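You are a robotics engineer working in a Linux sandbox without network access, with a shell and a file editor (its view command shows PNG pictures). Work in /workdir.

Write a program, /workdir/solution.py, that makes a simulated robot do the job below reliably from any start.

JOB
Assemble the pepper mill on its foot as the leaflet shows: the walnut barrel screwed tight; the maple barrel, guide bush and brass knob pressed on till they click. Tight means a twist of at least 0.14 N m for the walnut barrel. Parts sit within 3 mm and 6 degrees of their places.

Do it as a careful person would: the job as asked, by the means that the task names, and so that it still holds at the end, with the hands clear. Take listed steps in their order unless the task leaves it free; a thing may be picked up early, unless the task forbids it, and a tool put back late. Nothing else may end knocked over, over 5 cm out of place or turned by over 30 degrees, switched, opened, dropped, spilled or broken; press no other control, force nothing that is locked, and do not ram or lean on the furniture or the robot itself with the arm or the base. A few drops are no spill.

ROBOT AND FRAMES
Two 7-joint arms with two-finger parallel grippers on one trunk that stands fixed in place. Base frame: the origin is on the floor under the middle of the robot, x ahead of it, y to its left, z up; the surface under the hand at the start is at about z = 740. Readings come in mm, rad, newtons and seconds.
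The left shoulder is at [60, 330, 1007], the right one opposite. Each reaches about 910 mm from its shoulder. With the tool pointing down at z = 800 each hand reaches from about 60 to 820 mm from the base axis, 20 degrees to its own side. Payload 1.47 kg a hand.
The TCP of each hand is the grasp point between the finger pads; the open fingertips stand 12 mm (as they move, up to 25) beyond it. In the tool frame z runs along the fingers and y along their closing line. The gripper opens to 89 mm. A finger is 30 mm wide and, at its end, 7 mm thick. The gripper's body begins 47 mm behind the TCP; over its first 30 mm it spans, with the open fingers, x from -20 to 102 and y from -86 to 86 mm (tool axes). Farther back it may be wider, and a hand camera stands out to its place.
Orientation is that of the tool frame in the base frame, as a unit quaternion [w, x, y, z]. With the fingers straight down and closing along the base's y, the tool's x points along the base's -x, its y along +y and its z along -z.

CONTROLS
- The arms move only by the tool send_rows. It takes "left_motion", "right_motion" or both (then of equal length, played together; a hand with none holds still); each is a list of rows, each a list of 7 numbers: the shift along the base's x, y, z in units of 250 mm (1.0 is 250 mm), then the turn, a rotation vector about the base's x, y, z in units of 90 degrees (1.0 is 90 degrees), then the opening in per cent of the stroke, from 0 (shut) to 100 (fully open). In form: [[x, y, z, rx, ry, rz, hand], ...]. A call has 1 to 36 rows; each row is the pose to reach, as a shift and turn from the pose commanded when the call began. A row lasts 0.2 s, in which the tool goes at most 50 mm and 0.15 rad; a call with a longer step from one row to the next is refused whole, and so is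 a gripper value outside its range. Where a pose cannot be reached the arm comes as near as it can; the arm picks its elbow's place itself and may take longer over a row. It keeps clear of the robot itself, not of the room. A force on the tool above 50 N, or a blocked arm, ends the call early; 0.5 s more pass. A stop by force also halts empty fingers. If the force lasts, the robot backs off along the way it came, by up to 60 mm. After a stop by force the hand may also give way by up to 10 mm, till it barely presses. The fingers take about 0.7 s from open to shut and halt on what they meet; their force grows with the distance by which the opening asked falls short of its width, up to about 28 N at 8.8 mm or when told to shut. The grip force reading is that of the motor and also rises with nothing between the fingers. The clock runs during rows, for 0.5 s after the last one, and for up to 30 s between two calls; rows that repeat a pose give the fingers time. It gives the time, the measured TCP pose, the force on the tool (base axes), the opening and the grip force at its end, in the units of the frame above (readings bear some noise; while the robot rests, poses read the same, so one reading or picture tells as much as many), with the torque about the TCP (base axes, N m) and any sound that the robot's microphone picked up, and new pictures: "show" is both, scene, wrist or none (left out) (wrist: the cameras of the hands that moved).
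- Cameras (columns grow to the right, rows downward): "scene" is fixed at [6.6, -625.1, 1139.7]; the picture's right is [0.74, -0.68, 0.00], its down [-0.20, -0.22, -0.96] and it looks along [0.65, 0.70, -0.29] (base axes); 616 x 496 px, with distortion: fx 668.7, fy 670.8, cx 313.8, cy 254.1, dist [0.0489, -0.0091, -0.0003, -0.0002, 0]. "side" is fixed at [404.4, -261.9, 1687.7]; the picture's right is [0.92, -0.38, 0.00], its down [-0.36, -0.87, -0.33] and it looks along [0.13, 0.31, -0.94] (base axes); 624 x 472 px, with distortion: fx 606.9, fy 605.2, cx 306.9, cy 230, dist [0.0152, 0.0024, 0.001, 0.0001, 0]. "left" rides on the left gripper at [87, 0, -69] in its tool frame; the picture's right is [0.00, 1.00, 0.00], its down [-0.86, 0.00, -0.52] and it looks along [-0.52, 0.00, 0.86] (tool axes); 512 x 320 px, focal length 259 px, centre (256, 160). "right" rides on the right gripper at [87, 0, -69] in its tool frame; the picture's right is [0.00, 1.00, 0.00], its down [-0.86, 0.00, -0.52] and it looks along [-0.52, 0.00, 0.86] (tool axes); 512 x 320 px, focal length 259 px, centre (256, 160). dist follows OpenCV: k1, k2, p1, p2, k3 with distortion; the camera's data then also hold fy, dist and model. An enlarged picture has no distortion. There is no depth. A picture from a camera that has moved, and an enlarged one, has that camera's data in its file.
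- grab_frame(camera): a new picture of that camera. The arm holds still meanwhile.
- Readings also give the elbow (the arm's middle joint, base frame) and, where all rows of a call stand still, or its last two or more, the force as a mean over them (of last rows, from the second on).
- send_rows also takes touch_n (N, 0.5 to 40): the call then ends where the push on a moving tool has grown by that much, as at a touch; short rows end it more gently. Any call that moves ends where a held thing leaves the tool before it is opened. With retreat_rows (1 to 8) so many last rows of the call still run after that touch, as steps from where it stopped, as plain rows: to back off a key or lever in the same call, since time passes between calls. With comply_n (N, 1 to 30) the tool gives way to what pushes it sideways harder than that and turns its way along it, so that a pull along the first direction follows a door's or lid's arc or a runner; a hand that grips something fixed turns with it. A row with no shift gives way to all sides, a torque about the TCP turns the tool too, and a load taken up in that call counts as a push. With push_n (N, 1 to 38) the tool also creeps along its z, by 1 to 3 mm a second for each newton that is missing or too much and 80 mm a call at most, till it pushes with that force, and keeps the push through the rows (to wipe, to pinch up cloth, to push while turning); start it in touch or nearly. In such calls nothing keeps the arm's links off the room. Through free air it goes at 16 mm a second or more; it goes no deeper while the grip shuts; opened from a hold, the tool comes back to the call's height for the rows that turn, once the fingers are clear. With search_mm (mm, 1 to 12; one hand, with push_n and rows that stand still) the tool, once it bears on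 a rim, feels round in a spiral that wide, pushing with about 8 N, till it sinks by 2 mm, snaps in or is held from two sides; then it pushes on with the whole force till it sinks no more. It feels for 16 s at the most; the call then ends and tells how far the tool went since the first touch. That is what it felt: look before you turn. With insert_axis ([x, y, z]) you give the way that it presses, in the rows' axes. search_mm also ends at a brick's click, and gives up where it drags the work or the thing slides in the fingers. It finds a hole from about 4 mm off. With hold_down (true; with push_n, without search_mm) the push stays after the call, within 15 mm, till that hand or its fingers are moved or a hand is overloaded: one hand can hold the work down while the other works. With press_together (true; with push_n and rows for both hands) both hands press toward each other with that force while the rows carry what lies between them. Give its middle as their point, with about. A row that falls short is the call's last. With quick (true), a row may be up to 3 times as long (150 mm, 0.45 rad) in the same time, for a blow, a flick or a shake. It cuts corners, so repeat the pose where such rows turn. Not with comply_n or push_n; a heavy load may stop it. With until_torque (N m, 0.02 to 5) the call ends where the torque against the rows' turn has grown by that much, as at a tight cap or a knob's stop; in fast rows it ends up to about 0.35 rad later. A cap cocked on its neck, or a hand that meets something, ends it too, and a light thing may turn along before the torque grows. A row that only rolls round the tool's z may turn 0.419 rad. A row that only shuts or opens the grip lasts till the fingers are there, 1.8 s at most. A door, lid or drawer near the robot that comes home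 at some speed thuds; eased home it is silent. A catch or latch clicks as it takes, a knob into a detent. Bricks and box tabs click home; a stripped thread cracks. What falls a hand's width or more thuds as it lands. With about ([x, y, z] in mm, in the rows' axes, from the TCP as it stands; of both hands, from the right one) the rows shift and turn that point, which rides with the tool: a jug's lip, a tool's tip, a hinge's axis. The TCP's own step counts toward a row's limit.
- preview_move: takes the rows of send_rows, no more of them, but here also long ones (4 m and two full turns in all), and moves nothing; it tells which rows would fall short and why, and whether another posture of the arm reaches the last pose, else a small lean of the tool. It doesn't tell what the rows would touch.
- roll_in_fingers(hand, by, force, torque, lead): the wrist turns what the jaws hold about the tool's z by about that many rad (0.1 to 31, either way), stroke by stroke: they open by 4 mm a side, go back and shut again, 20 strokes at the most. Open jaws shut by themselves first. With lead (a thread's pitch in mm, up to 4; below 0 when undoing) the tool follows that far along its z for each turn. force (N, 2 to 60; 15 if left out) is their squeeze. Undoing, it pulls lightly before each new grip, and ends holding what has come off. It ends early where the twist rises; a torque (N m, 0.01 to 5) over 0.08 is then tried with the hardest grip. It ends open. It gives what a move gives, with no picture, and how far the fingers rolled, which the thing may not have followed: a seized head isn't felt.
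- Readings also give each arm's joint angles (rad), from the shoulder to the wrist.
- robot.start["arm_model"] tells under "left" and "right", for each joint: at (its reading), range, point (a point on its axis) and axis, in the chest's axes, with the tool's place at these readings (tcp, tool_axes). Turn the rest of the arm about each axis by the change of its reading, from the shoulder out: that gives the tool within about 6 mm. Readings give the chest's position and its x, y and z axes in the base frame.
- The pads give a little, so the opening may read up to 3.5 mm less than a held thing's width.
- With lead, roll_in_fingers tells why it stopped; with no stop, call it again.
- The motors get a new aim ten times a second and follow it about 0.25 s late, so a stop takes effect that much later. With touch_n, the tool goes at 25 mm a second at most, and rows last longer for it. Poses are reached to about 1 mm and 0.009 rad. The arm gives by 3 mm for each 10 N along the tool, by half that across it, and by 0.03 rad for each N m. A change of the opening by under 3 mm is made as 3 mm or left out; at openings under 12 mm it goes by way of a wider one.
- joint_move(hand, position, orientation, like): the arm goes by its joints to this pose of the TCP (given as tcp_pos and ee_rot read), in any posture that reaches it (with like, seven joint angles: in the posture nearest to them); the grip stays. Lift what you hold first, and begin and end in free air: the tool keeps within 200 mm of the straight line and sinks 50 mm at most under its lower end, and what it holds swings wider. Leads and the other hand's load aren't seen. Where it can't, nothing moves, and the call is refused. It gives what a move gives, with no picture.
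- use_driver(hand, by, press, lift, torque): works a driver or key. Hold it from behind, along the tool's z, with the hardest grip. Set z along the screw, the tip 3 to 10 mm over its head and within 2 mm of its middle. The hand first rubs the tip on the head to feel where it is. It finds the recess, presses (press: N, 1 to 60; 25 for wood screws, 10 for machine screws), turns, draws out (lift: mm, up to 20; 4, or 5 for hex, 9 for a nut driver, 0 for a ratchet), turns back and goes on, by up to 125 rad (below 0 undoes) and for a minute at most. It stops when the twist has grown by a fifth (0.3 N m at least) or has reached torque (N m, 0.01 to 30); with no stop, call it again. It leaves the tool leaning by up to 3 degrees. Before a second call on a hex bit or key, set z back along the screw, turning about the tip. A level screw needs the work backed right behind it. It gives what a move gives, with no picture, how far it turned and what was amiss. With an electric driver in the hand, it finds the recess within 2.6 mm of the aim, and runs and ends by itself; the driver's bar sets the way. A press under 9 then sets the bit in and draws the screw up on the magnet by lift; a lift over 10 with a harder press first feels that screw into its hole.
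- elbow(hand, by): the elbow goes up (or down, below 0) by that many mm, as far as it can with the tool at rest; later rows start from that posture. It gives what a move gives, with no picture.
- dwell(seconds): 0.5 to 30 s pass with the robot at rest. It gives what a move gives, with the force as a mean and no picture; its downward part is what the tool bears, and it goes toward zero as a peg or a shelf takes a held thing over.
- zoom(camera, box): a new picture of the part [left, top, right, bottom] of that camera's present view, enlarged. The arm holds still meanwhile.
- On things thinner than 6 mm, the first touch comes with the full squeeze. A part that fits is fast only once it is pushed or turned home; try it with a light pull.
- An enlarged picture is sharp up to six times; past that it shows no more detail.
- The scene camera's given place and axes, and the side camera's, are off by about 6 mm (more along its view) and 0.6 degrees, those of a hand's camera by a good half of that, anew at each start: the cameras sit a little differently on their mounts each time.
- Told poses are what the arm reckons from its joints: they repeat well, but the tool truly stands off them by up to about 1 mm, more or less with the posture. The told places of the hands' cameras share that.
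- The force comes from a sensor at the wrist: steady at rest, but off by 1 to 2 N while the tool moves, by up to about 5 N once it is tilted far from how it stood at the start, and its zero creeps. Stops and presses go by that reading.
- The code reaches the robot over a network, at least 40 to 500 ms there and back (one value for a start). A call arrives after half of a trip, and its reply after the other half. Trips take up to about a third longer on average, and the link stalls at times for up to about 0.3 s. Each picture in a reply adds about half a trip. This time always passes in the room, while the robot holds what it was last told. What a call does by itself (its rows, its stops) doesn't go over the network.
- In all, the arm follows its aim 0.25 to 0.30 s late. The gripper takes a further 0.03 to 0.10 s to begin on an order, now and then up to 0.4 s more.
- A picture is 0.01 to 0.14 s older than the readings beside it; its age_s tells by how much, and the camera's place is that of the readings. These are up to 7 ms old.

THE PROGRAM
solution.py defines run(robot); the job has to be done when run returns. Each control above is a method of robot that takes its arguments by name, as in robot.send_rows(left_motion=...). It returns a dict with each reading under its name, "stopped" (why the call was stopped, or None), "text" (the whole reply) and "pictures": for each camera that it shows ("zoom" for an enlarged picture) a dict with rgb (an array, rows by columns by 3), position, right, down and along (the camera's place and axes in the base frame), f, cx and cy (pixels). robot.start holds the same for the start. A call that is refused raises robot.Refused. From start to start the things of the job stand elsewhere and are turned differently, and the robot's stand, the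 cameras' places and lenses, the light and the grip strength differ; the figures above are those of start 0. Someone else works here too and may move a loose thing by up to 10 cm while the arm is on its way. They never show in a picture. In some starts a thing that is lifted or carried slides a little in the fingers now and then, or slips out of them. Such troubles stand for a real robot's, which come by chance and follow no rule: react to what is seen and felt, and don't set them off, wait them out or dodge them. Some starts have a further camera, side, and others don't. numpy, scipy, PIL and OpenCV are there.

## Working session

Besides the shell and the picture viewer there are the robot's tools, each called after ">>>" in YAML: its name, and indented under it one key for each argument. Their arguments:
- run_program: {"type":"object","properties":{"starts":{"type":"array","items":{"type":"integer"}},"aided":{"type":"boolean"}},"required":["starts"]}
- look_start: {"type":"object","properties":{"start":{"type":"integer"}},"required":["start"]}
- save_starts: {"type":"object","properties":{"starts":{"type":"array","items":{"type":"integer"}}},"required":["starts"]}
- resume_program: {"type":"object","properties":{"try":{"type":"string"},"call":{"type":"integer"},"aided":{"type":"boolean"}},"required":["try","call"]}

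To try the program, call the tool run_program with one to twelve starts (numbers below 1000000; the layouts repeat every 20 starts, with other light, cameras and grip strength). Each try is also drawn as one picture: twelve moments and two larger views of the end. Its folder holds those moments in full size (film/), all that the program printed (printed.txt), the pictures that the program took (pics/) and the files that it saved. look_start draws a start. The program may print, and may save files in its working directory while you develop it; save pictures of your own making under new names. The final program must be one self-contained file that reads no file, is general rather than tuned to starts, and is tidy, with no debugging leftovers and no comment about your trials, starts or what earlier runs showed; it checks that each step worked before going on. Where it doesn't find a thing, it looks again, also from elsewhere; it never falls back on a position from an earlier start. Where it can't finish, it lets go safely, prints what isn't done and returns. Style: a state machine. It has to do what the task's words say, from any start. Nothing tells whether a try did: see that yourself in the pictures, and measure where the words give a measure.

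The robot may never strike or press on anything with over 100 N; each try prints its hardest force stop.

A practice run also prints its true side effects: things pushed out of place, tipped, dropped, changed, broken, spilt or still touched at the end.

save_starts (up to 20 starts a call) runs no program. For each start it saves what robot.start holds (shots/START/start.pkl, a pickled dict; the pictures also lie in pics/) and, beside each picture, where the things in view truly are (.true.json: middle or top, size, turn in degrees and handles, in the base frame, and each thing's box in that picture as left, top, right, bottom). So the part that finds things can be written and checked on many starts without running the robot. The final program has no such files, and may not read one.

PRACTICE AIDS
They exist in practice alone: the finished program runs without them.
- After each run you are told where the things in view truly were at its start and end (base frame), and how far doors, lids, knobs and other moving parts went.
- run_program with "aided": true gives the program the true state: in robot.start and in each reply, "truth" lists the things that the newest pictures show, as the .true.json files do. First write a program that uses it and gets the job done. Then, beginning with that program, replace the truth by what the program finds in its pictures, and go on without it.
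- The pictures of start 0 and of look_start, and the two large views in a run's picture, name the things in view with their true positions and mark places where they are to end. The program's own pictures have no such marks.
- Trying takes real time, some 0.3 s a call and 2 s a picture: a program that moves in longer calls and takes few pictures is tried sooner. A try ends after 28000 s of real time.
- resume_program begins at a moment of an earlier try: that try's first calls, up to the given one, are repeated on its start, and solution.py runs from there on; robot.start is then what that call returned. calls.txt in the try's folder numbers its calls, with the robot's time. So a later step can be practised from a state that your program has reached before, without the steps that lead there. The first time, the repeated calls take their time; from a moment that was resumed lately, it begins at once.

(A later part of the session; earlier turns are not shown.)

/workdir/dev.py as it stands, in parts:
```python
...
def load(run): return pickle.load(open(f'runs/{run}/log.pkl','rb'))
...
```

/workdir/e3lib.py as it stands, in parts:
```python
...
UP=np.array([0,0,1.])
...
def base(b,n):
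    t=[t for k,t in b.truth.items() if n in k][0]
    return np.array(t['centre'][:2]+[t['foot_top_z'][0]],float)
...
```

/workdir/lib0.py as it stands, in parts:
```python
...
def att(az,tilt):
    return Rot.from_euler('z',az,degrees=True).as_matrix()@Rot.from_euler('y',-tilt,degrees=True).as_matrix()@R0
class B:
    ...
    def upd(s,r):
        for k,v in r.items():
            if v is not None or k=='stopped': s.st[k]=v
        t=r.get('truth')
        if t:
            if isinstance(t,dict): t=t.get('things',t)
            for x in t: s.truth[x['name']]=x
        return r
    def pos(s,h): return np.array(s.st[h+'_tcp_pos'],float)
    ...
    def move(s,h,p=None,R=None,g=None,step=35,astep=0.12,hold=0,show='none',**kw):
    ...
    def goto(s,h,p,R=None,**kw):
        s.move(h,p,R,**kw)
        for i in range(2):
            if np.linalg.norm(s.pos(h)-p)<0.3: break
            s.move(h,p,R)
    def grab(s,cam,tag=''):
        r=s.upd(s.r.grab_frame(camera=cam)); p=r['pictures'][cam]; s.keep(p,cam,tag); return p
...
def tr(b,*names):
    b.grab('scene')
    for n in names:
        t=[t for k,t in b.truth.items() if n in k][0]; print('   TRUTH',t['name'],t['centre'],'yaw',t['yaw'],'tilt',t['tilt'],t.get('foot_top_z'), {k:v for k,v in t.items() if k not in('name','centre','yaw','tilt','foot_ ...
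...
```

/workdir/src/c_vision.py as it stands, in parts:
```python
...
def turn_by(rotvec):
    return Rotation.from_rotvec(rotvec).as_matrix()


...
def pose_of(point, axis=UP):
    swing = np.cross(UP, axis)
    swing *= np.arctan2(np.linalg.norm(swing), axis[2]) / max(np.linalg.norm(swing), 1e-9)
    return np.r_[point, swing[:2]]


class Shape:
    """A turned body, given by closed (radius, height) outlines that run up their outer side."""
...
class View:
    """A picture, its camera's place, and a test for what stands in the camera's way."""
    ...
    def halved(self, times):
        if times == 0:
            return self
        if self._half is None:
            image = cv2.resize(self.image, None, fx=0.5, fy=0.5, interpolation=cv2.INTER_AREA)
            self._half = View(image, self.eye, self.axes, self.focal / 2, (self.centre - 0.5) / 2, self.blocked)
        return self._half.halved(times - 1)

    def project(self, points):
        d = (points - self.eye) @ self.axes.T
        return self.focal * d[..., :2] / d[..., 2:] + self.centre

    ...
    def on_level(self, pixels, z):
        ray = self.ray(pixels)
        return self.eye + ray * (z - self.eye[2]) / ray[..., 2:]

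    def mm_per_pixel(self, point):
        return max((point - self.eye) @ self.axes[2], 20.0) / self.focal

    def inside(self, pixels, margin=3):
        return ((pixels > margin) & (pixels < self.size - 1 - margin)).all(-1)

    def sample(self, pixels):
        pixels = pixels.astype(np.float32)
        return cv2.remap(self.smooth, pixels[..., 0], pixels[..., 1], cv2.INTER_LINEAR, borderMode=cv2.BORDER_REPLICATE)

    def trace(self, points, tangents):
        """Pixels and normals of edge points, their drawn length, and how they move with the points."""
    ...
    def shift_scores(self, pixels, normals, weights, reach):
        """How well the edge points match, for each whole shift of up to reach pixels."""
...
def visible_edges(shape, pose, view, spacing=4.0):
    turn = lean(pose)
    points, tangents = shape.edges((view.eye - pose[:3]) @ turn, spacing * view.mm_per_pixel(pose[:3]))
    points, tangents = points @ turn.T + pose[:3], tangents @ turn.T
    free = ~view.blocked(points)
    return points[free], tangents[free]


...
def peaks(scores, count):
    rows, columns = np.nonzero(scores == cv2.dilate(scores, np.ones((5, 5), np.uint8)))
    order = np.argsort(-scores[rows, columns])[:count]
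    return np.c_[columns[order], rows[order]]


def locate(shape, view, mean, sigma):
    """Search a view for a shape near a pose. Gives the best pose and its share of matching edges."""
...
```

View /workdir/tmp/a.png

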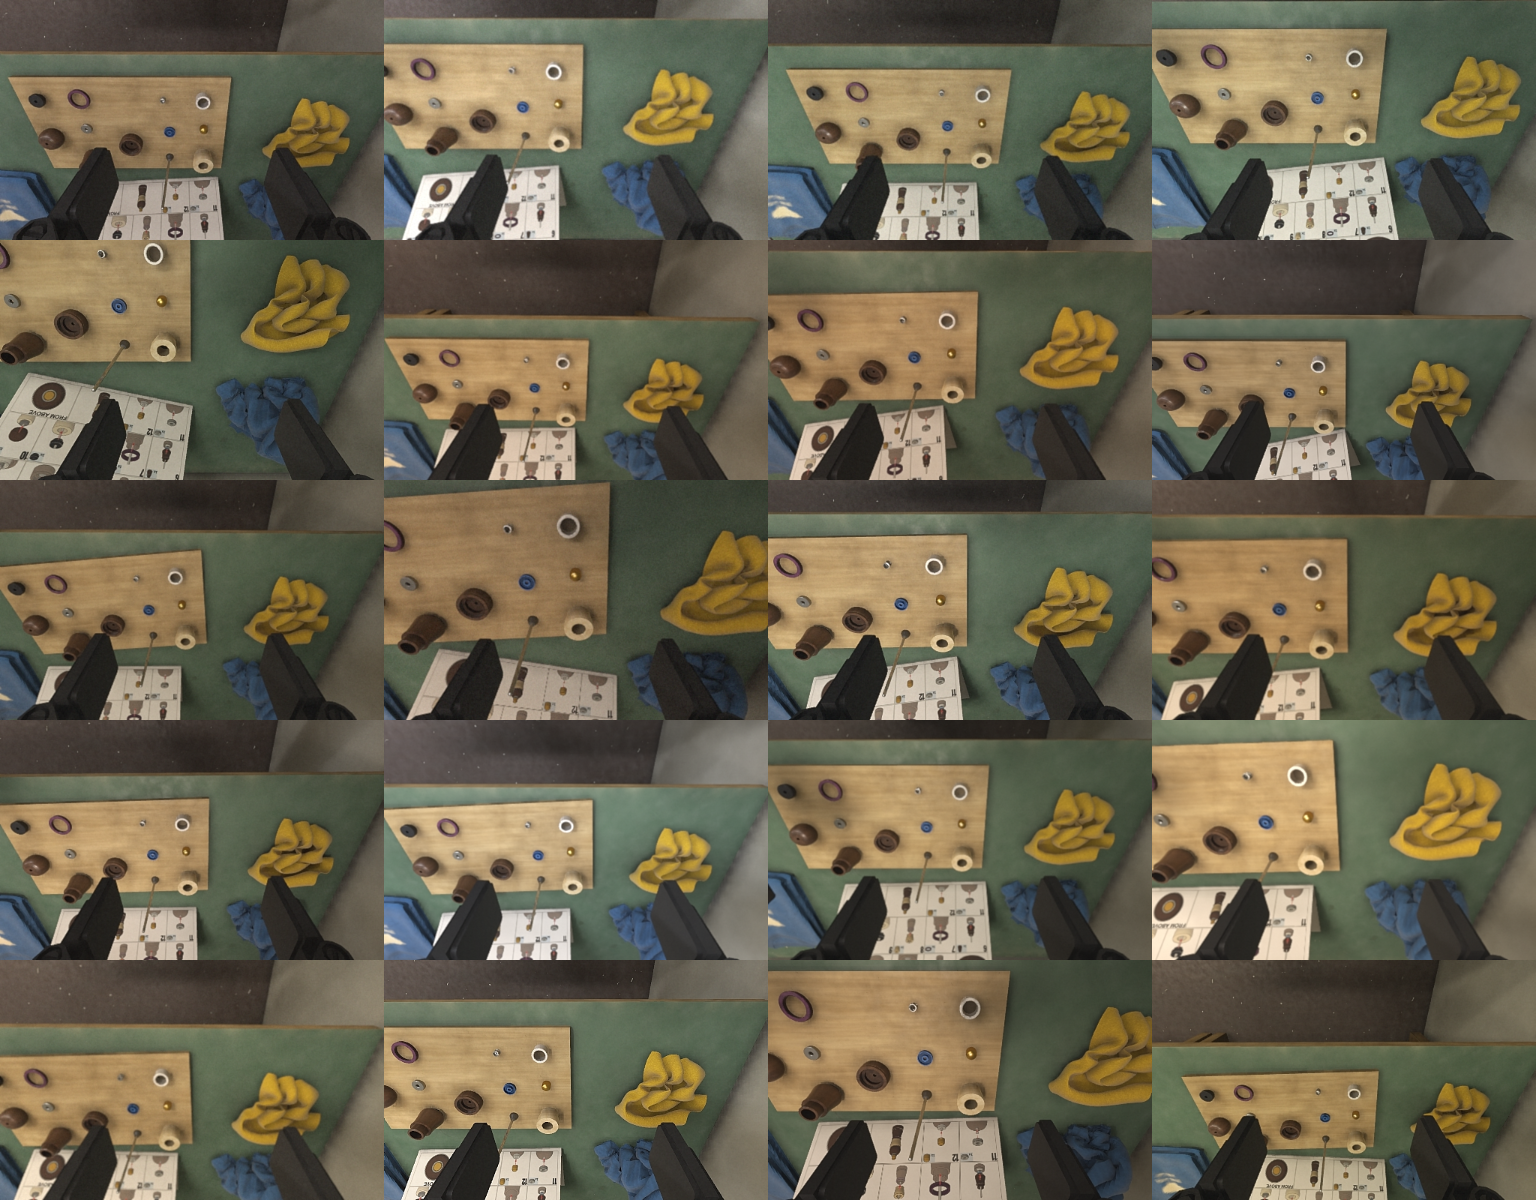

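```bash
cd /workdir && ls src && cat e6.py; python3 - <<'E'
import pickle,numpy as np
for s in range(20):
    st=pickle.load(open(f'/workdir/shots/{s}/start.pkl','rb')); print(s,st['left_tcp_pos'],st['right_tcp_pos'],st['left_ee_rot'],st['left_joint angles'][6],st['right_joint angles'][6],list(st['pictures']))
E
```

```text
a_head.py
c_vision.py
def run(robot):
    b=B(robot); b.camera('scene')
    try:
        h='right'; b.grip[h]=0
        b.move(h,b.pos(h)-2.5*UP); release(b,h,33); park(b,h)
        trs(b,'foot','walnut'); F=base(b,'foot')
        b.move(h,[450,-200,1000],att(-90,0),g=100); b.look('scene',b.pos(h)+60*UP,130,'front100'); 
        b.move(h,g=pct(33),hold=2); b.look('scene',b.pos(h)+60*UP,130,'front33')
        T,R,f=grippose(F,-90,42,57,1.5,14)
        b.move('left',g=pct(75))
        jmove(b,'left',T-70*f+200*UP,R,[0.3,0.7,-0.2,1.5,0.6,0.8,1.6])
        b.goto('left',T-60*f+60*UP,R); b.goto('left',T-40*f+10*UP,R,step=10);  b.goto('left',T,R,step=5); b.rep('left'); joints(b,'left')
        b.move('left',g=0,hold=2); b.rep('left','shut'); trs(b,'foot','walnut'); F=base(b,'foot')
        T,R,f=grippose(F,125,35,33,76,9)
        jmove(b,h,T-70*f+120*UP,R,[0.3,0.8,0.2,1.4,0.6,0.9,1.4])
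        b.move(h,g=pct(45))
        b.goto(h,T-50*f+20*UP,R); b.goto(h,T,R,step=5); b.rep(h); joints(b,h)
        loc=b.R(h).T@(F+85*UP-b.pos(h))
        b.look('scene',F+80*UP,130,'two'); b.look('side',F+80*UP,130,'two')
        for k in range(12):
            b.move(h,g=0,hold=2); b.rep(h,'shut')
            turn(b,h,loc,-70,-0.49,16,until_torque=0.15); b.rep(h,'turn'); b.rep('left'); st=b.st['stopped']; trs(b,'walnut','foot')
            if k==0: joints(b,h); b.look('scene',F+80*UP,130,'two'); b.look('side',F+80*UP,130,'two')
            if st: break
            b.move(h,g=pct(45),hold=2); b.rep(h,'open')
            turn(b,h,loc,70,0,11)
        b.look('scene',F+40*UP,70,'walnut')
    finally: b.save()
0 [375.7, 109.7, 1086.7] [406.6, -221.6, 1091.6] [0.0, 0.001, 1.0, 0.0] -2.45 -2.433 ['scene', 'right', 'left', 'side']
1 [400.4, 231.6, 1094.2] [447.2, -118.6, 1016.6] [-0.002, 0.002, 1.0, 0.0] -2.527 -2.62 ['scene', 'right', 'left', 'side']
2 [397.1, 236.3, 1092.7] [388.4, -47.1, 1103.2] [-0.001, 0.001, 1.0, 0.001] -2.426 -2.443 ['scene', 'right', 'left', 'side']
3 [378.8, 264.5, 1087.2] [388.4, -52.2, 1056.5] [0.001, -0.001, 1.0, 0.0] -2.327 -2.447 ['scene', 'right', 'left', 'side']
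4 [455.9, 252.8, 1072.5] [368.6, -132.1, 1078.5] [-0.001, 0.001, 1.0, 0.0] -2.698 -2.419 ['scene', 'right', 'left', 'side']
5 [376.5, 269.6, 1102.8] [443.5, -132.1, 1055.9] [0.001, 0.0, 1.0, 0.001] -2.569 -2.595 ['scene', 'right', 'left', 'side']
6 [413.9, 207.7, 1073.5] [449.9, -110.0, 1053.0] [0.001, 0.0, 1.0, 0.0] -2.377 -2.623 ['scene', 'right', 'left', 'side']
7 [395.7, 239.7, 1059.5] [439.2, -145.9, 1007.9] [0.0, 0.0, 1.0, 0.0] -2.751 -2.473 ['scene', 'right', 'left', 'side']
8 [385.0, 256.0, 1091.1] [380.8, -91.8, 1102.2] [0.0, 0.001, 1.0, 0.001] -2.417 -2.471 ['scene', 'right', 'left', 'side']
9 [460.8, 286.0, 995.4] [385.1, -69.5, 1057.4] [0.0, 0.0, 1.0, 0.0] -2.829 -2.466 ['scene', 'right', 'left', 'side']
10 [428.5, 174.8, 1039.5] [361.0, -150.4, 1085.1] [-0.001, 0.0, 1.0, 0.0] -2.679 -2.435 ['scene', 'right', 'left', 'side']
11 [421.0, 192.9, 1025.6] [430.0, -171.9, 1078.4] [0.0, 0.0, 1.0, 0.0] -2.698 -2.44 ['scene', 'right', 'left', 'side']
12 [389.4, 251.4, 1085.4] [433.9, -160.7, 1022.7] [0.0, -0.001, 1.0, 0.0] -2.552 -2.452 ['scene', 'right', 'left', 'side']
13 [351.7, 302.2, 1099.3] [387.4, -55.8, 1098.7] [0.003, 0.003, 1.0, 0.002] -2.323 -2.452 ['scene', 'right', 'left', 'side']
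14 [344.8, 185.0, 1104.8] [446.9, -119.0, 997.2] [0.001, 0.0, 1.0, 0.0] -2.438 -2.63 ['scene', 'right', 'left', 'side']
15 [413.8, 208.0, 1036.9] [438.3, -148.9, 1065.0] [0.0, 0.0, 1.0, 0.0] -2.712 -2.449 ['scene', 'right', 'left', 'side']
16 [416.5, 202.2, 1064.6] [426.1, -179.6, 1056.8] [0.001, 0.0, 1.0, 0.0] -2.71 -2.426 ['scene', 'right', 'left', 'side']
17 [414.6, 205.8, 1065.2] [345.0, -184.7, 1104.6] [0.0, 0.001, 1.0, 0.0] -2.714 -2.431 ['scene', 'right', 'left', 'side']
18 [410.2, 214.6, 1022.6] [385.9, -68.3, 1100.3] [0.0, -0.001, 1.0, 0.0] -2.367 -2.468 ['scene', 'right', 'left', 'side']
19 [359.5, 153.2, 1093.0] [445.1, -126.4, 1048.0] [-0.001, 0.002, 1.0, 0.001] -2.421 -2.615 ['scene', 'right', 'left', 'side']
```

```bash
cd /workdir && cat > src/b_shapes.py <<'E'

# (radius, height) outlines in mm, from each part's underside; the shaft's from the underside of its cone.
OUTLINES = {
    'foot': [(3.2, 0), (28, 0), (28.3, 6), (28.4, 12), (28.25, 17.7), (27, 19.7), (28.2, 20.5), (27.45, 24),
             (22.1, 24), (21.35, 22.4), (21.35, 15), (16.35, 15), (16.35, 8.1), (3.2, 8.1)],
    'shaft': [(0, 0), (10.85, 0), (10.85, 3.7), (5.55, 14), (3, 14), (3, 158.5), (1.55, 160), (0, 160)],
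    'coil': [(5.2, 0), (5.9, 0.7), (5.9, 13.3), (5.2, 14), (4.5, 13.3), (4.5, 0.7)],
    'burr': [(11.5, 0), (15.2, 0), (16, 0.8), (16, 22.2), (15.2, 23), (12.5, 23), (11.5, 22)],
    'seat': [(3.3, 0), (13.6, 0), (14, 0.4), (14, 8), (12.5, 8), (12.5, 2), (6, 2), (6, 8), (3.3, 8)],
    'walnut': [(17, 0), (20.3, 0), (20.3, 8.9), (27.35, 8.9), (27.5, 13.5), (26.2, 19.6), (25, 25), (24, 30),
               (23.2, 35), (22.3, 40), (22, 47), (22.45, 52), (16.9, 52), (16.9, 68), (15.9, 69), (12.25, 69),
               (12.25, 40), (17, 30)],
    'band': [(18.1, 0), (22.7, 0), (23.45, 0.8), (23.45, 7.2), (22.7, 8), (18.1, 8), (17.25, 7.2), (17.25, 0.8)],
    'maple': [(17.1, 0), (22.5, 0), (22.75, 6), (23.05, 10), (23.7, 14), (24.6, 19), (25.7, 24), (26.6, 32),
              (26.4, 37), (25.6, 42), (13.15, 42), (12.35, 41.1), (12.35, 14), (17.1, 14)],
    'bush': [(3.3, 0), (11, 0), (11.9, 0.9), (11.9, 7), (16, 7), (16, 15), (15, 16), (3.3, 16)],
    'head': [(3.4, 0), (22.3, 0), (25.15, 2.5), (27.25, 8), (27.5, 14), (26.6, 20.8), (24.5, 25.7), (20.9, 30.4),
             (16.9, 32.6), (10.6, 33.9), (3.4, 33.9)],
    'collar': [(3.25, 0), (12.2, 0), (13, 0.8), (13, 7.2), (12.2, 8), (4.45, 8), (3.25, 6.7)],
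    'knob': [(3, 0), (9.5, 0), (9.95, 0.5), (9.95, 12.9), (9.35, 14.7), (8.6, 16.3), (5.3, 18.45), (0, 19.05),
             (0, 10), (3, 10)],
}
E
cat > src/d_survey.py <<'E'


# ---------------------------------------------------------------- finding things on the board

def wooden(colours):
    red, green, blue = np.moveaxis(colours, -1, 0)
    return (abs(red - green - 0.16) < 0.1) & (abs(green - blue - 0.29) < 0.13) & (green > 4.6)


def find_board(views, z):
    """Corners of the largest wooden patch that the views show at height z, or None."""
    cell = 3.0
    grid = np.stack(np.meshgrid(np.arange(100, 1000, cell), np.arange(-700, 700, cell), z, indexing='ij'), -1)[:, :, 0]
    wood = np.zeros(grid.shape[:2], bool)
    for view in views:
        pixels = view.project(grid)
        wood |= view.inside(pixels, 0) & wooden(view.sample(pixels))
    wood = cv2.morphologyEx(wood.astype(np.uint8), cv2.MORPH_OPEN, np.ones((9, 9), np.uint8))
    count, labels, stats, _ = cv2.connectedComponentsWithStats(wood)
    if count < 2 or stats[1:, cv2.CC_STAT_AREA].max() * cell ** 2 < 40000:
        return None
    patch = grid[labels == 1 + stats[1:, cv2.CC_STAT_AREA].argmax()]
    return cv2.boxPoints(cv2.minAreaRect(patch[:, :2].astype(np.float32)))


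def depth_inside(corners, point):
    return cv2.pointPolygonTest(corners, (float(point[0]), float(point[1])), True)


def drawn_area(shape, pose, view):
    pixels = view.project(visible_edges(shape, pose, view, 2.0)[0])
    area = np.zeros(view.image.shape[:2], np.uint8)
    if len(pixels) > 2:
        cv2.fillConvexPoly(area, cv2.convexHull(np.rint(pixels).astype(np.int32)), 1)
    return area.astype(bool)


def tint_of(area, view):
    """Mean colour of an area against the wood: brightness, red over green, green over blue."""
    wood = wooden(view.smooth)
    red, green, blue = view.smooth[area].mean(0) - np.median(view.smooth[wood] if wood.any() else view.smooth[0], 0)
    return np.array([green, red - green, green - blue])


def sightings(shape, tint, view, corners, z, margin):
    """Places within the corners where the shape may stand: (score, position, area in the picture)."""
    coarse, reach = view.halved(int(shape.radius > 20)), 16
    rough = []
    for u in range(reach, coarse.size[0] + reach, 2 * reach):
        for v in range(reach, coarse.size[1] + reach, 2 * reach):
            point = coarse.on_level((u, v), z)
            if depth_inside(corners, point) > -margin - 1.5 * reach * coarse.mm_per_pixel(point):
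                pixels, normals, length, _ = coarse.trace(*visible_edges(shape, pose_of(point), coarse, 2.0))
                scores = coarse.shift_scores(pixels, normals, length, reach)
                rough += [(scores[j, i], coarse.on_level((u + i - reach, v + j - reach), z)) for i, j in peaks(scores, 2)]
    tried, found = [], []
    for _, point in sorted(rough, key=lambda item: -item[0]):
        if depth_inside(corners, point) < -margin or any(np.linalg.norm(point - other) < 8 for other in tried):
            continue
        tried.append(point)
        pose, share = locate(shape, view, pose_of(point), [2.5, 2.5, 1.5, 0.003, 0.003])
        area = drawn_area(shape, pose, view)
        if share > 0.3 and area.any():
            miss = (tint_of(area, view) - tint) / [0.2, 0.06, 0.06] if tint is not None else np.zeros(3)
            found.append((share - 0.025 * (miss ** 2).sum(), pose[:3], area))
        if len(tried) == 8:
            break
    return found
E
cat > dv.py <<'E'
import sys,pickle,numpy as np,cv2,glob,json,time
from dev import load,sheet,pose as tpose
for f in sorted(glob.glob('src/*.py')): exec(compile(open(f).read(),f,'exec'))
np.set_printoptions(precision=2, suppress=True, linewidth=200)
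def mkview(p,d=np.zeros(6),blocked=None):
    A=np.array([p['right'],p['down'],p['along']]); u,_,vt=np.linalg.svd(A); A=u@vt
    v=View(np.log(p['rgb'].astype(np.float32)+40),p['position']+d[:3]@A,turn_by(d[3:]).T@A,p['f'],(p['cx']-.5,p['cy']-.5),blocked); v.rgb=p['rgb']; return v
def tbase(p,n):
    t=[t for k,t in p['truth'].items() if n in k and not(n=='coil' and 'seat' in k)][0]
    return np.array(t['centre'][:2]+[t['foot_top_z'][0]],float)
def draw(v,pts,s=1,col=(0,255,0),im=None,gam=.7):
    if im is None:
        rgb=np.clip(np.exp(v.image)-40,0,255)
        im=cv2.resize((255*(rgb/255.)**gam).astype(np.uint8),None,fx=s,fy=s,interpolation=cv2.INTER_CUBIC)
    for u,w in (v.project(pts)+.5)*s-.5:
        if 0<=u<im.shape[1] and 0<=w<im.shape[0]: cv2.circle(im,(int(u*16),int(w*16)),int(16*.8),col,-1,cv2.LINE_AA,4)
    return im
E
cat > t2.py <<'E'
from dv import *
T={n:[] for n in OUTLINES}; S={n:Shape(o) for n,o in OUTLINES.items()}
S['shaft']=Shape([(0,0),(10.85,0),(10.85,3.7),(5.55,14),(3,14),(3,30),(0,30)])
for s in range(20):
    st=pickle.load(open(f'shots/{s}/start.pkl','rb')); tr={t['name']:t for t in json.load(open(f'shots/{s}/pics/000_scene.true.json'))['things']}
    V=[mkview(st['pictures'][h]) for h in('left','right')]; c=find_board(V,754.); 
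    print(s,c.mean(0)-tr['assembly board']['centre'][:2],np.linalg.norm(c[1]-c[0]).round(),np.linalg.norm(c[2]-c[1]).round(),end=' | ')
    for v in V:
        for n in S:
            P=tbase(dict(truth=tr),n); P[2]=754; px=v.project(P+S[n].top*UP)
            if v.inside(px,12) and px[1]<190 and abs(px[0]-256)<150:
                q,sh=locate(S[n],v,pose_of(P),[4,4,2,.003,.003]); T[n].append(np.r_[tint_of(drawn_area(S[n],q,v),v),sh])
print()
for n in T: print(n,len(T[n]),np.median(T[n],0),np.std(T[n],0),np.min(T[n],0)[3].round(2))
E
time python3 t2.py
```

```text
0 [-5.   3.5] 282.0 483.0 | 1 [ 0. -3.] 276.0 486.0 | 2 [8.5 5. ] 291.0 492.0 | 3 [-1.   0.5] 477.0 270.0 | 4 [-1.   4.5] 276.0 489.0 | 5 [17.  1.] 312.0 492.0 | 6 [7.  4.5] 288.0 495.0 | 7 [12.5  6. ] 297.0 498.0 | 8 [ 0.7  -3.28] 482.0 285.0 | 9 [-3.93 10.14] 497.0 285.0 | 10 [-1.5  1. ] 279.0 486.0 | 11 [4.  6.5] 489.0 294.0 | 12 [ 6.39 -1.69] 486.0 285.0 | 13 [ 1.37 -1.35] 486.0 285.0 | 14 [2.  4.5] 276.0 489.0 | 15 [5.38 1.89] 482.0 283.0 | 16 [5.5 6. ] 303.0 498.0 | 17 [ 7. -1.] 288.0 486.0 | 18 [ 6.5 -5. ] 285.0 492.0 | 19 [6.  4.5] 306.0 501.0 | 
foot 18 [-0.57  0.02 -0.11  0.73] [0.03 0.01 0.01 0.06] 0.63
shaft 7 [-0.38 -0.04 -0.08  0.8 ] [0.03 0.01 0.01 0.03] 0.76
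coil 31 [-0.16 -0.06 -0.11  0.76] [0.05 0.01 0.01 0.09] 0.54
burr 20 [-0.08 -0.07 -0.15  0.73] [0.06 0.01 0.01 0.05] 0.66
seat 26 [-0.41 -0.23 -0.4   0.71] [0.05 0.03 0.03 0.06] 0.53
walnut 2 [-0.61  0.01 -0.1   0.71] [0.01 0.   0.   0.03] 0.68
band 22 [-0.31  0.04 -0.17  0.75] [0.04 0.02 0.01 0.05] 0.63
maple 2 [-0.06 -0.03 -0.04  0.81] [0.01 0.   0.   0.01] 0.8
bush 20 [-0.51 -0.09 -0.19  0.86] [0.06 0.01 0.01 0.02] 0.83
head 12 [-0.47  0.03 -0.1   0.98] [0.02 0.01 0.01 0.01] 0.95
collar 19 [-0.11 -0.07 -0.14  0.8 ] [0.08 0.01 0.01 0.04] 0.73
knob 16 [-0.25  0.05  0.16  0.95] [0.03 0.01 0.03 0.02] 0.91
real	0m7.602s
user	0m7.356s
sys	0m0.218s
```

```bash
cd /workdir && grep -hE "down|bottom at|press|relax" runs/010_start1/printed.txt runs/006_start1/printed.txt runs/007_start1/printed.txt | cut -c1-330 | head -70; grep -h "turn" runs/009_start1/printed.txt | cut -c1-300 | tail -3; sed -n 1,5p runs/010_start1/calls.txt | cut -c1-200
```

```text
band down right t 380.7 [563.4   2.1 865.2] F [-0.7, 0.9, 0.0] T [-0.12, -0.1, -0.05] op 46.7 gf 27.9 stop stopped in row 20 (right hand): the force on the tool changed by as much as was  []
   bottom at [563.01   4.42 835.98]
maple down left t 417.6 [564.   10.5 889.7] F [-0.2, -0.8, 0.5] T [0.09, -0.02, 0.02] op 52.0 gf 28.2 stop stopped in row 20 (left hand): the force on the tool changed by as much as was a []
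   bottom at [563.29   3.87 837.02]
press 0 left t 419.3 [564.   10.5 889.7] F [-0.2, -0.9, 0.2] T [0.08, -0.02, 0.01] op 52.0 gf 28.1 stop  []
press 1 left t 420.6 [564.1  10.6 889.7] F [-0.5, -0.8, 2.7] T [0.06, 0.01, 0.01] op 52.0 gf 27.9 stop  []
press 2 left t 421.9 [564.1  10.5 889.6] F [-0.9, -0.6, 4.1] T [0.06, 0.06, 0.01] op 52.0 gf 27.6 stop  []
press 3 left t 423.1 [564.2  10.5 889.6] F [-1.5, -0.3, 5.7] T [0.08, 0.11, 0.0] op 52.0 gf 28.0 stop  []
press 4 left t 424.4 [564.2  10.5 889.6] F [-1.4, -0.4, 5.7] T [0.07, 0.11, 0.0] op 52.0 gf 27.7 stop  []
press 5 left t 425.7 [564.3  10.4 889.6] F [-1.9, 0.0, 7.1] T [0.06, 0.16, -0.01] op 52.0 gf 27.7 stop  []
press 6 left t 427.0 [564.1  10.4 889.4] F [-1.2, -0.4, 7.8] T [0.03, 0.14, 0.0] op 52.0 gf 27.7 stop  []
press 7 left t 428.3 [564.2  10.3 888.1] F [-0.9, -1.1, 7.6] T [0.0, 0.12, 0.0] op 52.0 gf 27.6 stop  []
press 8 left t 429.6 [564.2  10.3 888. ] F [-1.0, -1.1, 7.4] T [0.03, 0.09, 0.01] op 52.0 gf 26.8 stop  []
press 9 left t 430.9 [564.3  10.4 886.9] F [-0.8, -0.5, 8.3] T [0.03, 0.08, -0.01] op 51.5 gf 27.3 stop  []
press 10 left t 432.2 [564.4  10.3 886.5] F [-0.8, -0.8, 8.5] T [0.06, 0.05, 0.0] op 51.5 gf 26.8 stop  []
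press 11 left t 433.5 [565.   10.5 886.5] F [-1.2, -0.7, 9.1] T [0.06, 0.07, -0.01] op 51.5 gf 26.8 stop  []
press 12 left t 434.8 [564.8   9.8 885. ] F [-1.4, -0.8, 8.9] T [0.06, 0.06, 0.0] op 51.5 gf 27.0 stop  []
press 13 left t 436.1 [564.8   9.9 885. ] F [-1.4, -1.2, 9.3] T [0.02, 0.06, 0.0] op 51.5 gf 26.4 stop  []
press 14 left t 437.3 [565.   10.  884.8] F [-1.8, -1.2, 10.3] T [0.02, 0.06, -0.01] op 51.5 gf 26.5 stop  []
press 15 left t 438.6 [565.   10.  884.8] F [-1.7, -1.1, 10.3] T [0.01, 0.06, -0.01] op 51.5 gf 26.8 stop  []
press 16 left t 439.9 [565.3  10.4 883.9] F [-1.8, -0.9, 11.2] T [0.02, 0.08, -0.04] op 51.5 gf 26.9 stop  []
press 17 left t 441.2 [565.2  10.4 883.8] F [-0.9, -0.5, 11.5] T [0.04, 0.04, -0.02] op 51.5 gf 27.0 stop  []
press 18 left t 442.5 [565.3  10.3 883.5] F [-1.1, -0.5, 12.8] T [0.05, 0.08, -0.02] op 51.5 gf 26.5 stop  []
press 19 left t 443.8 [565.1  10.  881.6] F [-0.9, -0.6, 11.9] T [0.04, 0.03, 0.0] op 51.5 gf 26.3 stop  []
press 20 left t 445.1 [565.1  10.  881.6] F [-0.9, -0.6, 11.9] T [0.04, 0.02, 0.0] op 51.5 gf 26.8 stop  []
press 21 left t 446.4 [565.1  10.2 881.5] F [-1.3, -1.2, 13.3] T [-0.01, 0.03, 0.01] op 51.5 gf 26.6 stop  []
press 22 left t 447.7 [565.2  10.  881.5] F [-2.0, -0.2, 14.9] T [0.03, 0.05, -0.02] op 51.5 gf 27.2 stop  []
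press 23 left t 449.0 [565.3  10.1 881.4] F [-2.7, -0.6, 16.2] T [-0.03, 0.05, 0.0] op 51.5 gf 27.1 stop  []
press 24 left t 450.3 [565.4  10.1 881.4] F [-2.6, -0.5, 16.1] T [-0.05, 0.05, -0.01] op 51.5 gf 26.8 stop  []
press 25 left t 451.5 [565.8   9.9 880.9] F [-3.1, 0.2, 17.3] T [-0.02, 0.05, -0.05] op 51.3 gf 25.8 stop  ['heard: snap']
press 26 left t 452.8 [565.9  10.  880.9] F [-3.4, -0.4, 17.8] T [-0.03, 0.08, -0.03] op 51.3 gf 26.7 stop  []
press 27 left t 454.1 [565.9   9.8 879.8] F [-3.3, 0.0, 18.1] T [-0.08, 0.1, -0.11] op 51.3 gf 26.1 stop  []
press 28 left t 455.4 [566.    9.7 879.5] F [-3.8, 0.2, 18.9] T [-0.11, 0.11, -0.08] op 51.3 gf 25.9 stop  []
press 29 left t 456.7 [566.3   9.4 878.9] F [-4.4, 0.3, 19.9] T [-0.12, 0.14, -0.07] op 51.3 gf 26.0 stop  []
relax left t 458.2 [565.8   9.6 878.8] F [-1.4, -1.3, 13.1] T [-0.12, -0.05, -0.05] op 51.3 gf 26.2 stop  []
bush down right t 492.3 [563.9  -1.8 906.3] F [-0.9, 0.9, -0.2] T [-0.1, -0.12, -0.07] op 30.8 gf 28.1 stop stopped in row 13 (right hand): the force on the tool changed by as much as was  []
   bottom at [564.15   2.77 871.09]
press 0 right t 494.1 [563.7  -1.8 906. ] F [-0.7, 1.0, -0.5] T [-0.09, -0.1, -0.05] op 30.8 gf 27.6 stop  []
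press 1 right t 495.4 [563.8  -1.8 906.1] F [-0.6, 1.0, -0.5] T [-0.08, -0.1, -0.05] op 30.8 gf 27.9 stop  []
press 2 right t 496.6 [563.8  -1.9 905.3] F [-0.4, 1.1, 0.6] T [-0.08, -0.11, -0.05] op 30.8 gf 28.2 stop  []
press 3 right t 497.9 [563.9  -1.9 905.1] F [-0.1, 1.1, 2.3] T [-0.07, -0.08, -0.04] op 30.8 gf 28.0 stop  []
press 4 right t 499.2 [563.9  -2.  903.1] F [-0.4, 1.2, -0.3] T [-0.1, -0.12, -0.06] op 30.8 gf 28.0 stop  []
press 5 right t 500.5 [563.8  -1.9 902. ] F [-0.4, 1.3, -0.2] T [-0.12, -0.12, -0.06] op 30.8 gf 27.8 stop  []
press 6 right t 501.8 [563.8  -1.9 902. ] F [-0.4, 1.3, -0.2] T [-0.12, -0.11, -0.05] op 30.8 gf 27.9 stop  []
press 7 right t 503.1 [564.   -1.7 901.4] F [-0.6, 1.4, 1.0] T [-0.11, -0.11, -0.06] op 30.8 gf 28.0 stop  []
press 8 right t 504.4 [564.1  -1.7 901.3] F [-0.6, 1.1, 2.4] T [-0.06, -0.09, -0.04] op 30.8 gf 28.2 stop  []
press 9 right t 505.7 [563.9  -1.7 901.2] F [-0.6, 1.1, 3.8] T [-0.07, -0.12, -0.07] op 30.8 gf 28.2 stop  []
press 10 right t 507.0 [564.4  -1.4 901.2] F [-1.1, 0.7, 5.3] T [-0.02, -0.05, -0.04] op 30.8 gf 28.1 stop  []
press 11 right t 508.2 [564.4  -1.1 901. ] F [-0.9, 0.8, 6.5] T [-0.07, -0.04, -0.04] op 30.8 gf 27.8 stop  []
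press 12 right t 509.5 [564.4  -1.  901. ] F [-0.7, 0.8, 6.4] T [-0.04, -0.01, -0.03] op 30.8 gf 27.9 stop  []
press 13 right t 510.8 [564.3  -1.  900.8] F [-1.0, 1.1, 8.1] T [-0.05, -0.02, -0.05] op 30.8 gf 27.9 stop  []
press 14 right t 512.1 [564.3  -1.  900.8] F [-1.1, 0.9, 10.0] T [-0.08, 0.02, -0.02] op 30.8 gf 27.9 stop  []
press 15 right t 513.4 [564.4  -1.  900.8] F [-1.1, 0.9, 9.8] T [-0.06, 0.02, -0.03] op 30.8 gf 27.7 stop  []
press 16 right t 514.7 [564.5  -0.9 900.7] F [-1.9, 0.4, 11.5] T [-0.06, 0.03, -0.04] op 30.8 gf 28.1 stop  []
press 17 right t 516.0 [564.6  -0.8 900.7] F [-2.5, 0.1, 13.3] T [-0.1, 0.04, -0.04] op 30.8 gf 28.5 stop  []
press 18 right t 517.3 [564.8  -0.7 900.7] F [-3.1, -0.5, 15.0] T [-0.11, 0.07, -0.03] op 30.8 gf 28.4 stop  []
press 19 right t 518.5 [564.7  -0.6 900.6] F [-2.8, -0.4, 14.9] T [-0.1, 0.09, -0.01] op 30.8 gf 27.9 stop  []
press 20 right t 519.8 [564.9  -0.5 900.6] F [-3.9, -0.8, 16.7] T [-0.13, 0.05, -0.05] op 30.8 gf 28.1 stop  []
press 21 right t 521.1 [565.4  -0.2 900.7] F [-4.2, -1.4, 18.0] T [-0.09, 0.08, -0.03] op 30.8 gf 27.5 stop  []
press 22 right t 522.4 [565.2  -0.4 900.6] F [-3.4, -0.5, 19.1] T [-0.06, 0.03, -0.04] op 30.8 gf 27.6 stop  []
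press 23 right t 523.7 [565.2  -0.4 900.6] F [-3.5, -0.4, 19.1] T [-0.06, 0.02, -0.05] op 30.8 gf 28.1 stop  []
press 24 right t 525.0 [565.5  -0.2 900.6] F [-4.2, -1.2, 21.1] T [-0.09, 0.09, -0.04] op 30.8 gf 28.0 stop  []
press 25 right t 526.3 [565.5  -0.2 900.5] F [-4.1, -0.9, 22.7] T [-0.1, 0.12, -0.04] op 30.8 gf 27.5 stop  []
press 26 right t 527.6 [565.7  -0.1 900.5] F [-4.6, -1.2, 24.2] T [-0.11, 0.14, -0.06] op 30.8 gf 27.5 stop  []
press 27 right t 528.9 [565.8   0.  900.5] F [-5.1, -1.6, 25.7] T [-0.12, 0.2, -0.04] op 30.8 gf 28.0 stop  []
press 28 right t 530.2 [565.9   0.  900.5] F [-4.9, -1.4, 25.7] T [-0.12, 0.2, -0.03] op 30.8 gf 28.1 stop  []
press 29 right t 531.5 [566.2   0.2 900.4] F [-5.6, -2.1, 27.3] T [-0.09, 0.24, -0.03] op 30.8 gf 28.0 stop  []
relax right t 533.0 [566.    0.1 900.5] F [-3.1, -0.4, 19.3] T [-0.07, 0.04, -0.04] op 30.8 gf 27.8 stop  []
head down right t 567.4 [566.6  -3.1 904.1] F [-1.0, 0.8, 0.9] T [-0.18, -0.12, -0.06] op 53.6 gf 27.8 stop stopped in row 12 (right hand): the force on the tool changed by as much as was  []
   bottom at [566.6    4.22 871.77]
turn right t 317.9 [556.5  -6.5 854.1] F [-1.0, 0.5, -0.1] T [0.01, -0.14, -0.03] op 34.0 gf 27.5 stop  []
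turn right t 328.4 [556.6  -6.5 854. ] F [-1.2, 0.2, 0.0] T [-0.07, -0.2, 0.03] op 33.1 gf 27.8 stop  []
turn right t 336.8 [567.4  -7.6 853.3] F [-0.9, 0.3, 0.3] T [-0.07, -0.06, -0.21] op 32.9 gf 28.1 stop stopped in row 4 (right hand): the torque grew by the amount asked; the commande []
1 2.1 s send_rows
2 2.2 s grab_frame
3 3.2 s send_rows
4 5.5 s send_rows
5 6.7 s send_rows
```

```bash
cd /workdir && cat > e10.py <<'E'
def run(robot):
    b=B(robot); h='left'; b.grab('scene'); C=base(b,'board')
    R=att(15,37); b.goto(h,[C[0]-60,C[1],900],R,g=30); b.move(h,b.pos(h)-10*UP)
    def cam(): return b.grab(h)['position'].copy()
    last=cam(); cum=np.zeros(3)
    def sh(d,n=1,**kw):
        nonlocal last,cum
        d=np.array(d,float); rows=[[*(d*(i+1)/n/250),0,0,0,30] for i in range(n)]
        r=b.upd(robot.send_rows(left_motion=[[float(v) for v in x] for x in rows],**kw)); c=cam(); cum+=c-last-d; print(d,n,kw,'got',c-last,'cum err',cum,'t',r['time']); last=c; return r
    for d in([0,.4,0],[0,.4,0],[0,.4,0],[0,.4,0],[.7,0,0],[.7,0,0],[0,0,1.2],[0,0,-1.2],[2,0,0],[0,-2,0],[.3,.3,-3],[-.3,-.3,3],[.5,-.5,-6],[0,30,0],[0,-30,0]): sh(d)
    sh([0,0,-10],10); sh([0,0,-10],4); sh([0,0,-10],2,touch_n=4); sh([0,0,-45],1,touch_n=4); sh([0,0,-40],1,touch_n=4)
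    print(b.pos(h))
    r=sh([0,0,-12],12,touch_n=4); print(r['stopped']); print(r['text']); 
    sh([0,0,0],2); sh([0,0,5]); r=sh([0,0,-10],10,touch_n=4); print(r['stopped'],r['left_wrist_force']);
    r=sh([3,0,-10],10,touch_n=22); print(r['stopped'],r['left_wrist_force']); r=sh([4,0,-14],14,touch_n=38); print(r['stopped'],r['left_wrist_force']); sh([0,0,20],2)
E
cat lib0.py e3lib.py e10.py > solution.py
```

```text
(no output)
```

>>> run_program:
  starts: [1]
  aided: true

```text
start 1: the program ran to its end; ended at 48 s after 60 calls; force stops 0; side effects: none; picture: runs/013_start1/film.png
truly, at the start (base frame, mm): mill foot middle [560.0, 5.0, 766.0], turned -90.0 degrees; grinder shaft middle [610.0, 100.0, 830.0], turned -90.0 degrees; coil spring middle [435.0, 95.0, 761.0], turned -90.0 degrees; ring burr middle [435.0, 185.0, 765.0], turned -90.0 degrees; blue spring seat middle [525.0, 105.0, 758.0], turned -90.0 degrees; purple band middle [435.0, -95.0, 758.0], turned -90.0 degrees; domed mill head middle [540.0, -190.0, 771.0], turned -90.0 degrees; steel collar middle [515.0, -100.0, 758.0], turned -90.0 degrees; walnut barrel middle [605.0, -100.0, 788.0], turned -90.0 degrees; maple barrel middle [605.0, 190.0, 775.0], turned -90.0 degrees; guide bush middle [435.0, -185.0, 762.0], turned -90.0 degrees; brass knob middle [515.0, 190.0, 763.0], turned -90.0 degrees; assembly board middle [520.0, 5.0, 747.0], turned -90.0 degrees; yellow cloth middle [545.0, 460.0, 762.0], its own corners [[488.0, 520.0, 741.0], [439.0, 419.0, 744.0], [624.0, 459.0, 741.0], [588.0, 572.0, 741.0]], 24% lying open; leaflet middle [844.0, -21.0, 873.0], turned -84.0 degrees
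truly, at the end (base frame, mm): mill foot middle [560.0, 5.0, 766.0], turned -90.0 degrees; grinder shaft middle [610.0, 100.0, 830.0], turned -90.0 degrees; coil spring middle [435.0, 95.0, 761.0], turned -90.0 degrees; ring burr middle [435.0, 185.0, 765.0], turned -90.0 degrees; blue spring seat middle [525.0, 105.0, 758.0], turned -90.0 degrees; purple band middle [435.0, -95.0, 758.0], turned -90.0 degrees; domed mill head middle [540.0, -190.0, 771.0], turned -90.0 degrees; steel collar middle [515.0, -100.0, 758.0], turned -90.0 degrees; walnut barrel middle [605.0, -100.0, 788.0], turned -90.0 degrees; maple barrel middle [605.0, 190.0, 775.0], turned -90.0 degrees; guide bush middle [435.0, -185.0, 762.0], turned -90.0 degrees; brass knob middle [515.0, 190.0, 763.0], turned -90.0 degrees; assembly board middle [520.0, 5.0, 747.0], turned -90.0 degrees; leaflet middle [844.0, -21.0, 873.0], turned -84.0 degrees
-0.4] cum err [ 0.1  0.2 -0.3] t 21.9
[  0.   0. -10.] 10 {} got [ 0.3  0.2 -9.2] cum err [0.4 0.4 0.5] t 24.8
[  0.   0. -10.] 4 {} got [  0.1  -0.3 -10.1] cum err [0.5 0.1 0.4] t 26.5
[  0.   0. -10.] 2 {'touch_n': 4} got [  0.2   0.1 -10.2] cum err [0.7 0.2 0.2] t 27.8
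[  0.   0. -45.] 1 {'touch_n': 4} got [ -0.4  -0.2 -45.5] cum err [ 0.3 -0.  -0.3] t 30.5
[  0.   0. -40.] 1 {'touch_n': 4} got [  0.2  -0.4 -25.7] cum err [ 0.5 -0.4 14. ] t 32.8
[464.2   4.4 782.3]
[  0.   0. -12.] 12 {'touch_n': 4} got [-0.1  0.   0. ] cum err [ 0.4 -0.4 26. ] t 34.4
stopped in row 3 (left hand): the force on the tool changed by as much as was asked; the commanded pose now lies on the row's line, as far along as the tool got
time: 34.4
left_tcp_pos: [464.0, 4.4, 782.3]
left_ee_rot: [0.314, -0.121, 0.941, 0.04]
left_wrist_force: [-1.0, 0.0, 0.9]
left_ft_torque: [0.02, -0.07, -0.01]
left_opening: 26.9
left_grip_force: 0.8
left_joint angles: [1.197, 0.419, -0.408, 2.222, -1.105, 0.456, -1.045]
left_elbow: [139.0, 186.2, 1254.9]
right_tcp_pos: [447.2, -118.5, 1016.6]
right_ee_rot: [0.0, 0.001, 1.0, 0.0]
right_wrist_force: [0.2, -0.1, -0.3]
right_ft_torque: [0.03, 0.02, 0.0]
right_opening: 88.8
right_grip_force: 0.0
right_joint angles: [0.707, -0.124, -0.195, 2.032, -0.024, 1.232, -2.62]
right_elbow: [78.0, -328.1, 1304.1]
left joints allow a turn about the tool's z of: [2.094, -5.585]
chest position: [-0.2, 0.0, 1007.1]
chest axes: [[1.0, 0.0, 0.0], [0.0, 1.0, 0.0], [0.0, 0.0, 1.0]]
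stopped in row 3 (left hand): the force on the tool changed by as much as was asked; the commanded pose now lies on the row's line, as far along as the tool got
[0. 0. 0.] 2 {} got [0.1 0.  0. ] cum err [ 0.5 -0.4 26. ] t 35.7
[0. 0. 5.] 1 {} got [0.2 0.1 5.1] cum err [ 0.7 -0.3 26.1] t 36.8
[  0.   0. -10.] 10 {'touch_n': 4} got [-0.3  0.  -5.2] cum err [ 0.4 -0.3 30.9] t 39.3
stopped in row 8 (left hand): the force on the tool changed by as much as was asked; the commanded pose now lies on the row's line, as far along as the tool got [-0.7, 0.2, 0.9]
[  3.   0. -10.] 10 {'touch_n': 22} got [ 0.6 -1.4 -0.4] cum err [-2.  -1.7 40.5] t 42.2
stopped in row 10 (left hand): the force on the tool changed by as much as was asked; the commanded pose now lies on the row's line, as far along as the tool got [-0.5, 0.0, 0.5]
[  4.   0. -14.] 14 {'touch_n': 38} got [ 1.9 -2.9 -0.2] cum err [-4.1 -4.6 54.3] t 46.5
None [-7.3, -0.2, 26.5]
[ 0.  0. 20.] 2 {} got [1.3 4.5 5.6] cum err [-2.8 -0.1 39.9] t 48.0
```

```bash
cd /workdir && head -16 runs/013_start1/printed.txt
```

```text
[0.  0.4 0. ] 1 {} got [ 0.  -0.1  0.3] cum err [ 0.  -0.5  0.3] t 6.4
[0.  0.4 0. ] 1 {} got [ 0.1  1.1 -0.1] cum err [0.1 0.2 0.2] t 7.5
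[0.  0.4 0. ] 1 {} got [-0.1 -0.1  0.1] cum err [ 0.  -0.3  0.3] t 8.6
[0.  0.4 0. ] 1 {} got [0.4 1.2 0.1] cum err [0.4 0.5 0.4] t 9.7
[0.7 0.  0. ] 1 {} got [ 1.1 -0.3 -0.1] cum err [0.8 0.2 0.3] t 10.8
[0.7 0.  0. ] 1 {} got [-0.1  0.  -0.1] cum err [-0.   0.2  0.2] t 11.9
[0.  0.  1.2] 1 {} got [ 0.9 -0.2  1.2] cum err [ 0.9 -0.   0.2] t 13.0
[ 0.   0.  -1.2] 1 {} got [ 0.   0.  -1.3] cum err [ 0.9 -0.   0.1] t 14.1
[2. 0. 0.] 1 {} got [ 1.  -0.1  0. ] cum err [-0.1 -0.1  0.1] t 15.3
[ 0. -2.  0.] 1 {} got [ 0.6 -2.3  0.1] cum err [ 0.5 -0.4  0.2] t 16.4
[ 0.3  0.3 -3. ] 1 {} got [ 0.2  1.3 -3.4] cum err [ 0.4  0.6 -0.2] t 17.5
[-0.3 -0.3  3. ] 1 {} got [-0.2 -1.2  3.4] cum err [ 0.5 -0.3  0.2] t 18.6
[ 0.5 -0.5 -6. ] 1 {} got [ 0.1 -0.1 -6.5] cum err [ 0.1  0.1 -0.3] t 19.7
[ 0. 30.  0.] 1 {} got [ 0.3 30.   0.4] cum err [0.4 0.1 0.1] t 20.8
[  0. -30.   0.] 1 {} got [ -0.3 -29.9  -0.4] cum err [ 0.1  0.2 -0.3] t 21.9
[  0.   0. -10.] 10 {} got [ 0.3  0.2 -9.2] cum err [0.4 0.4 0.5] t 24.8
```

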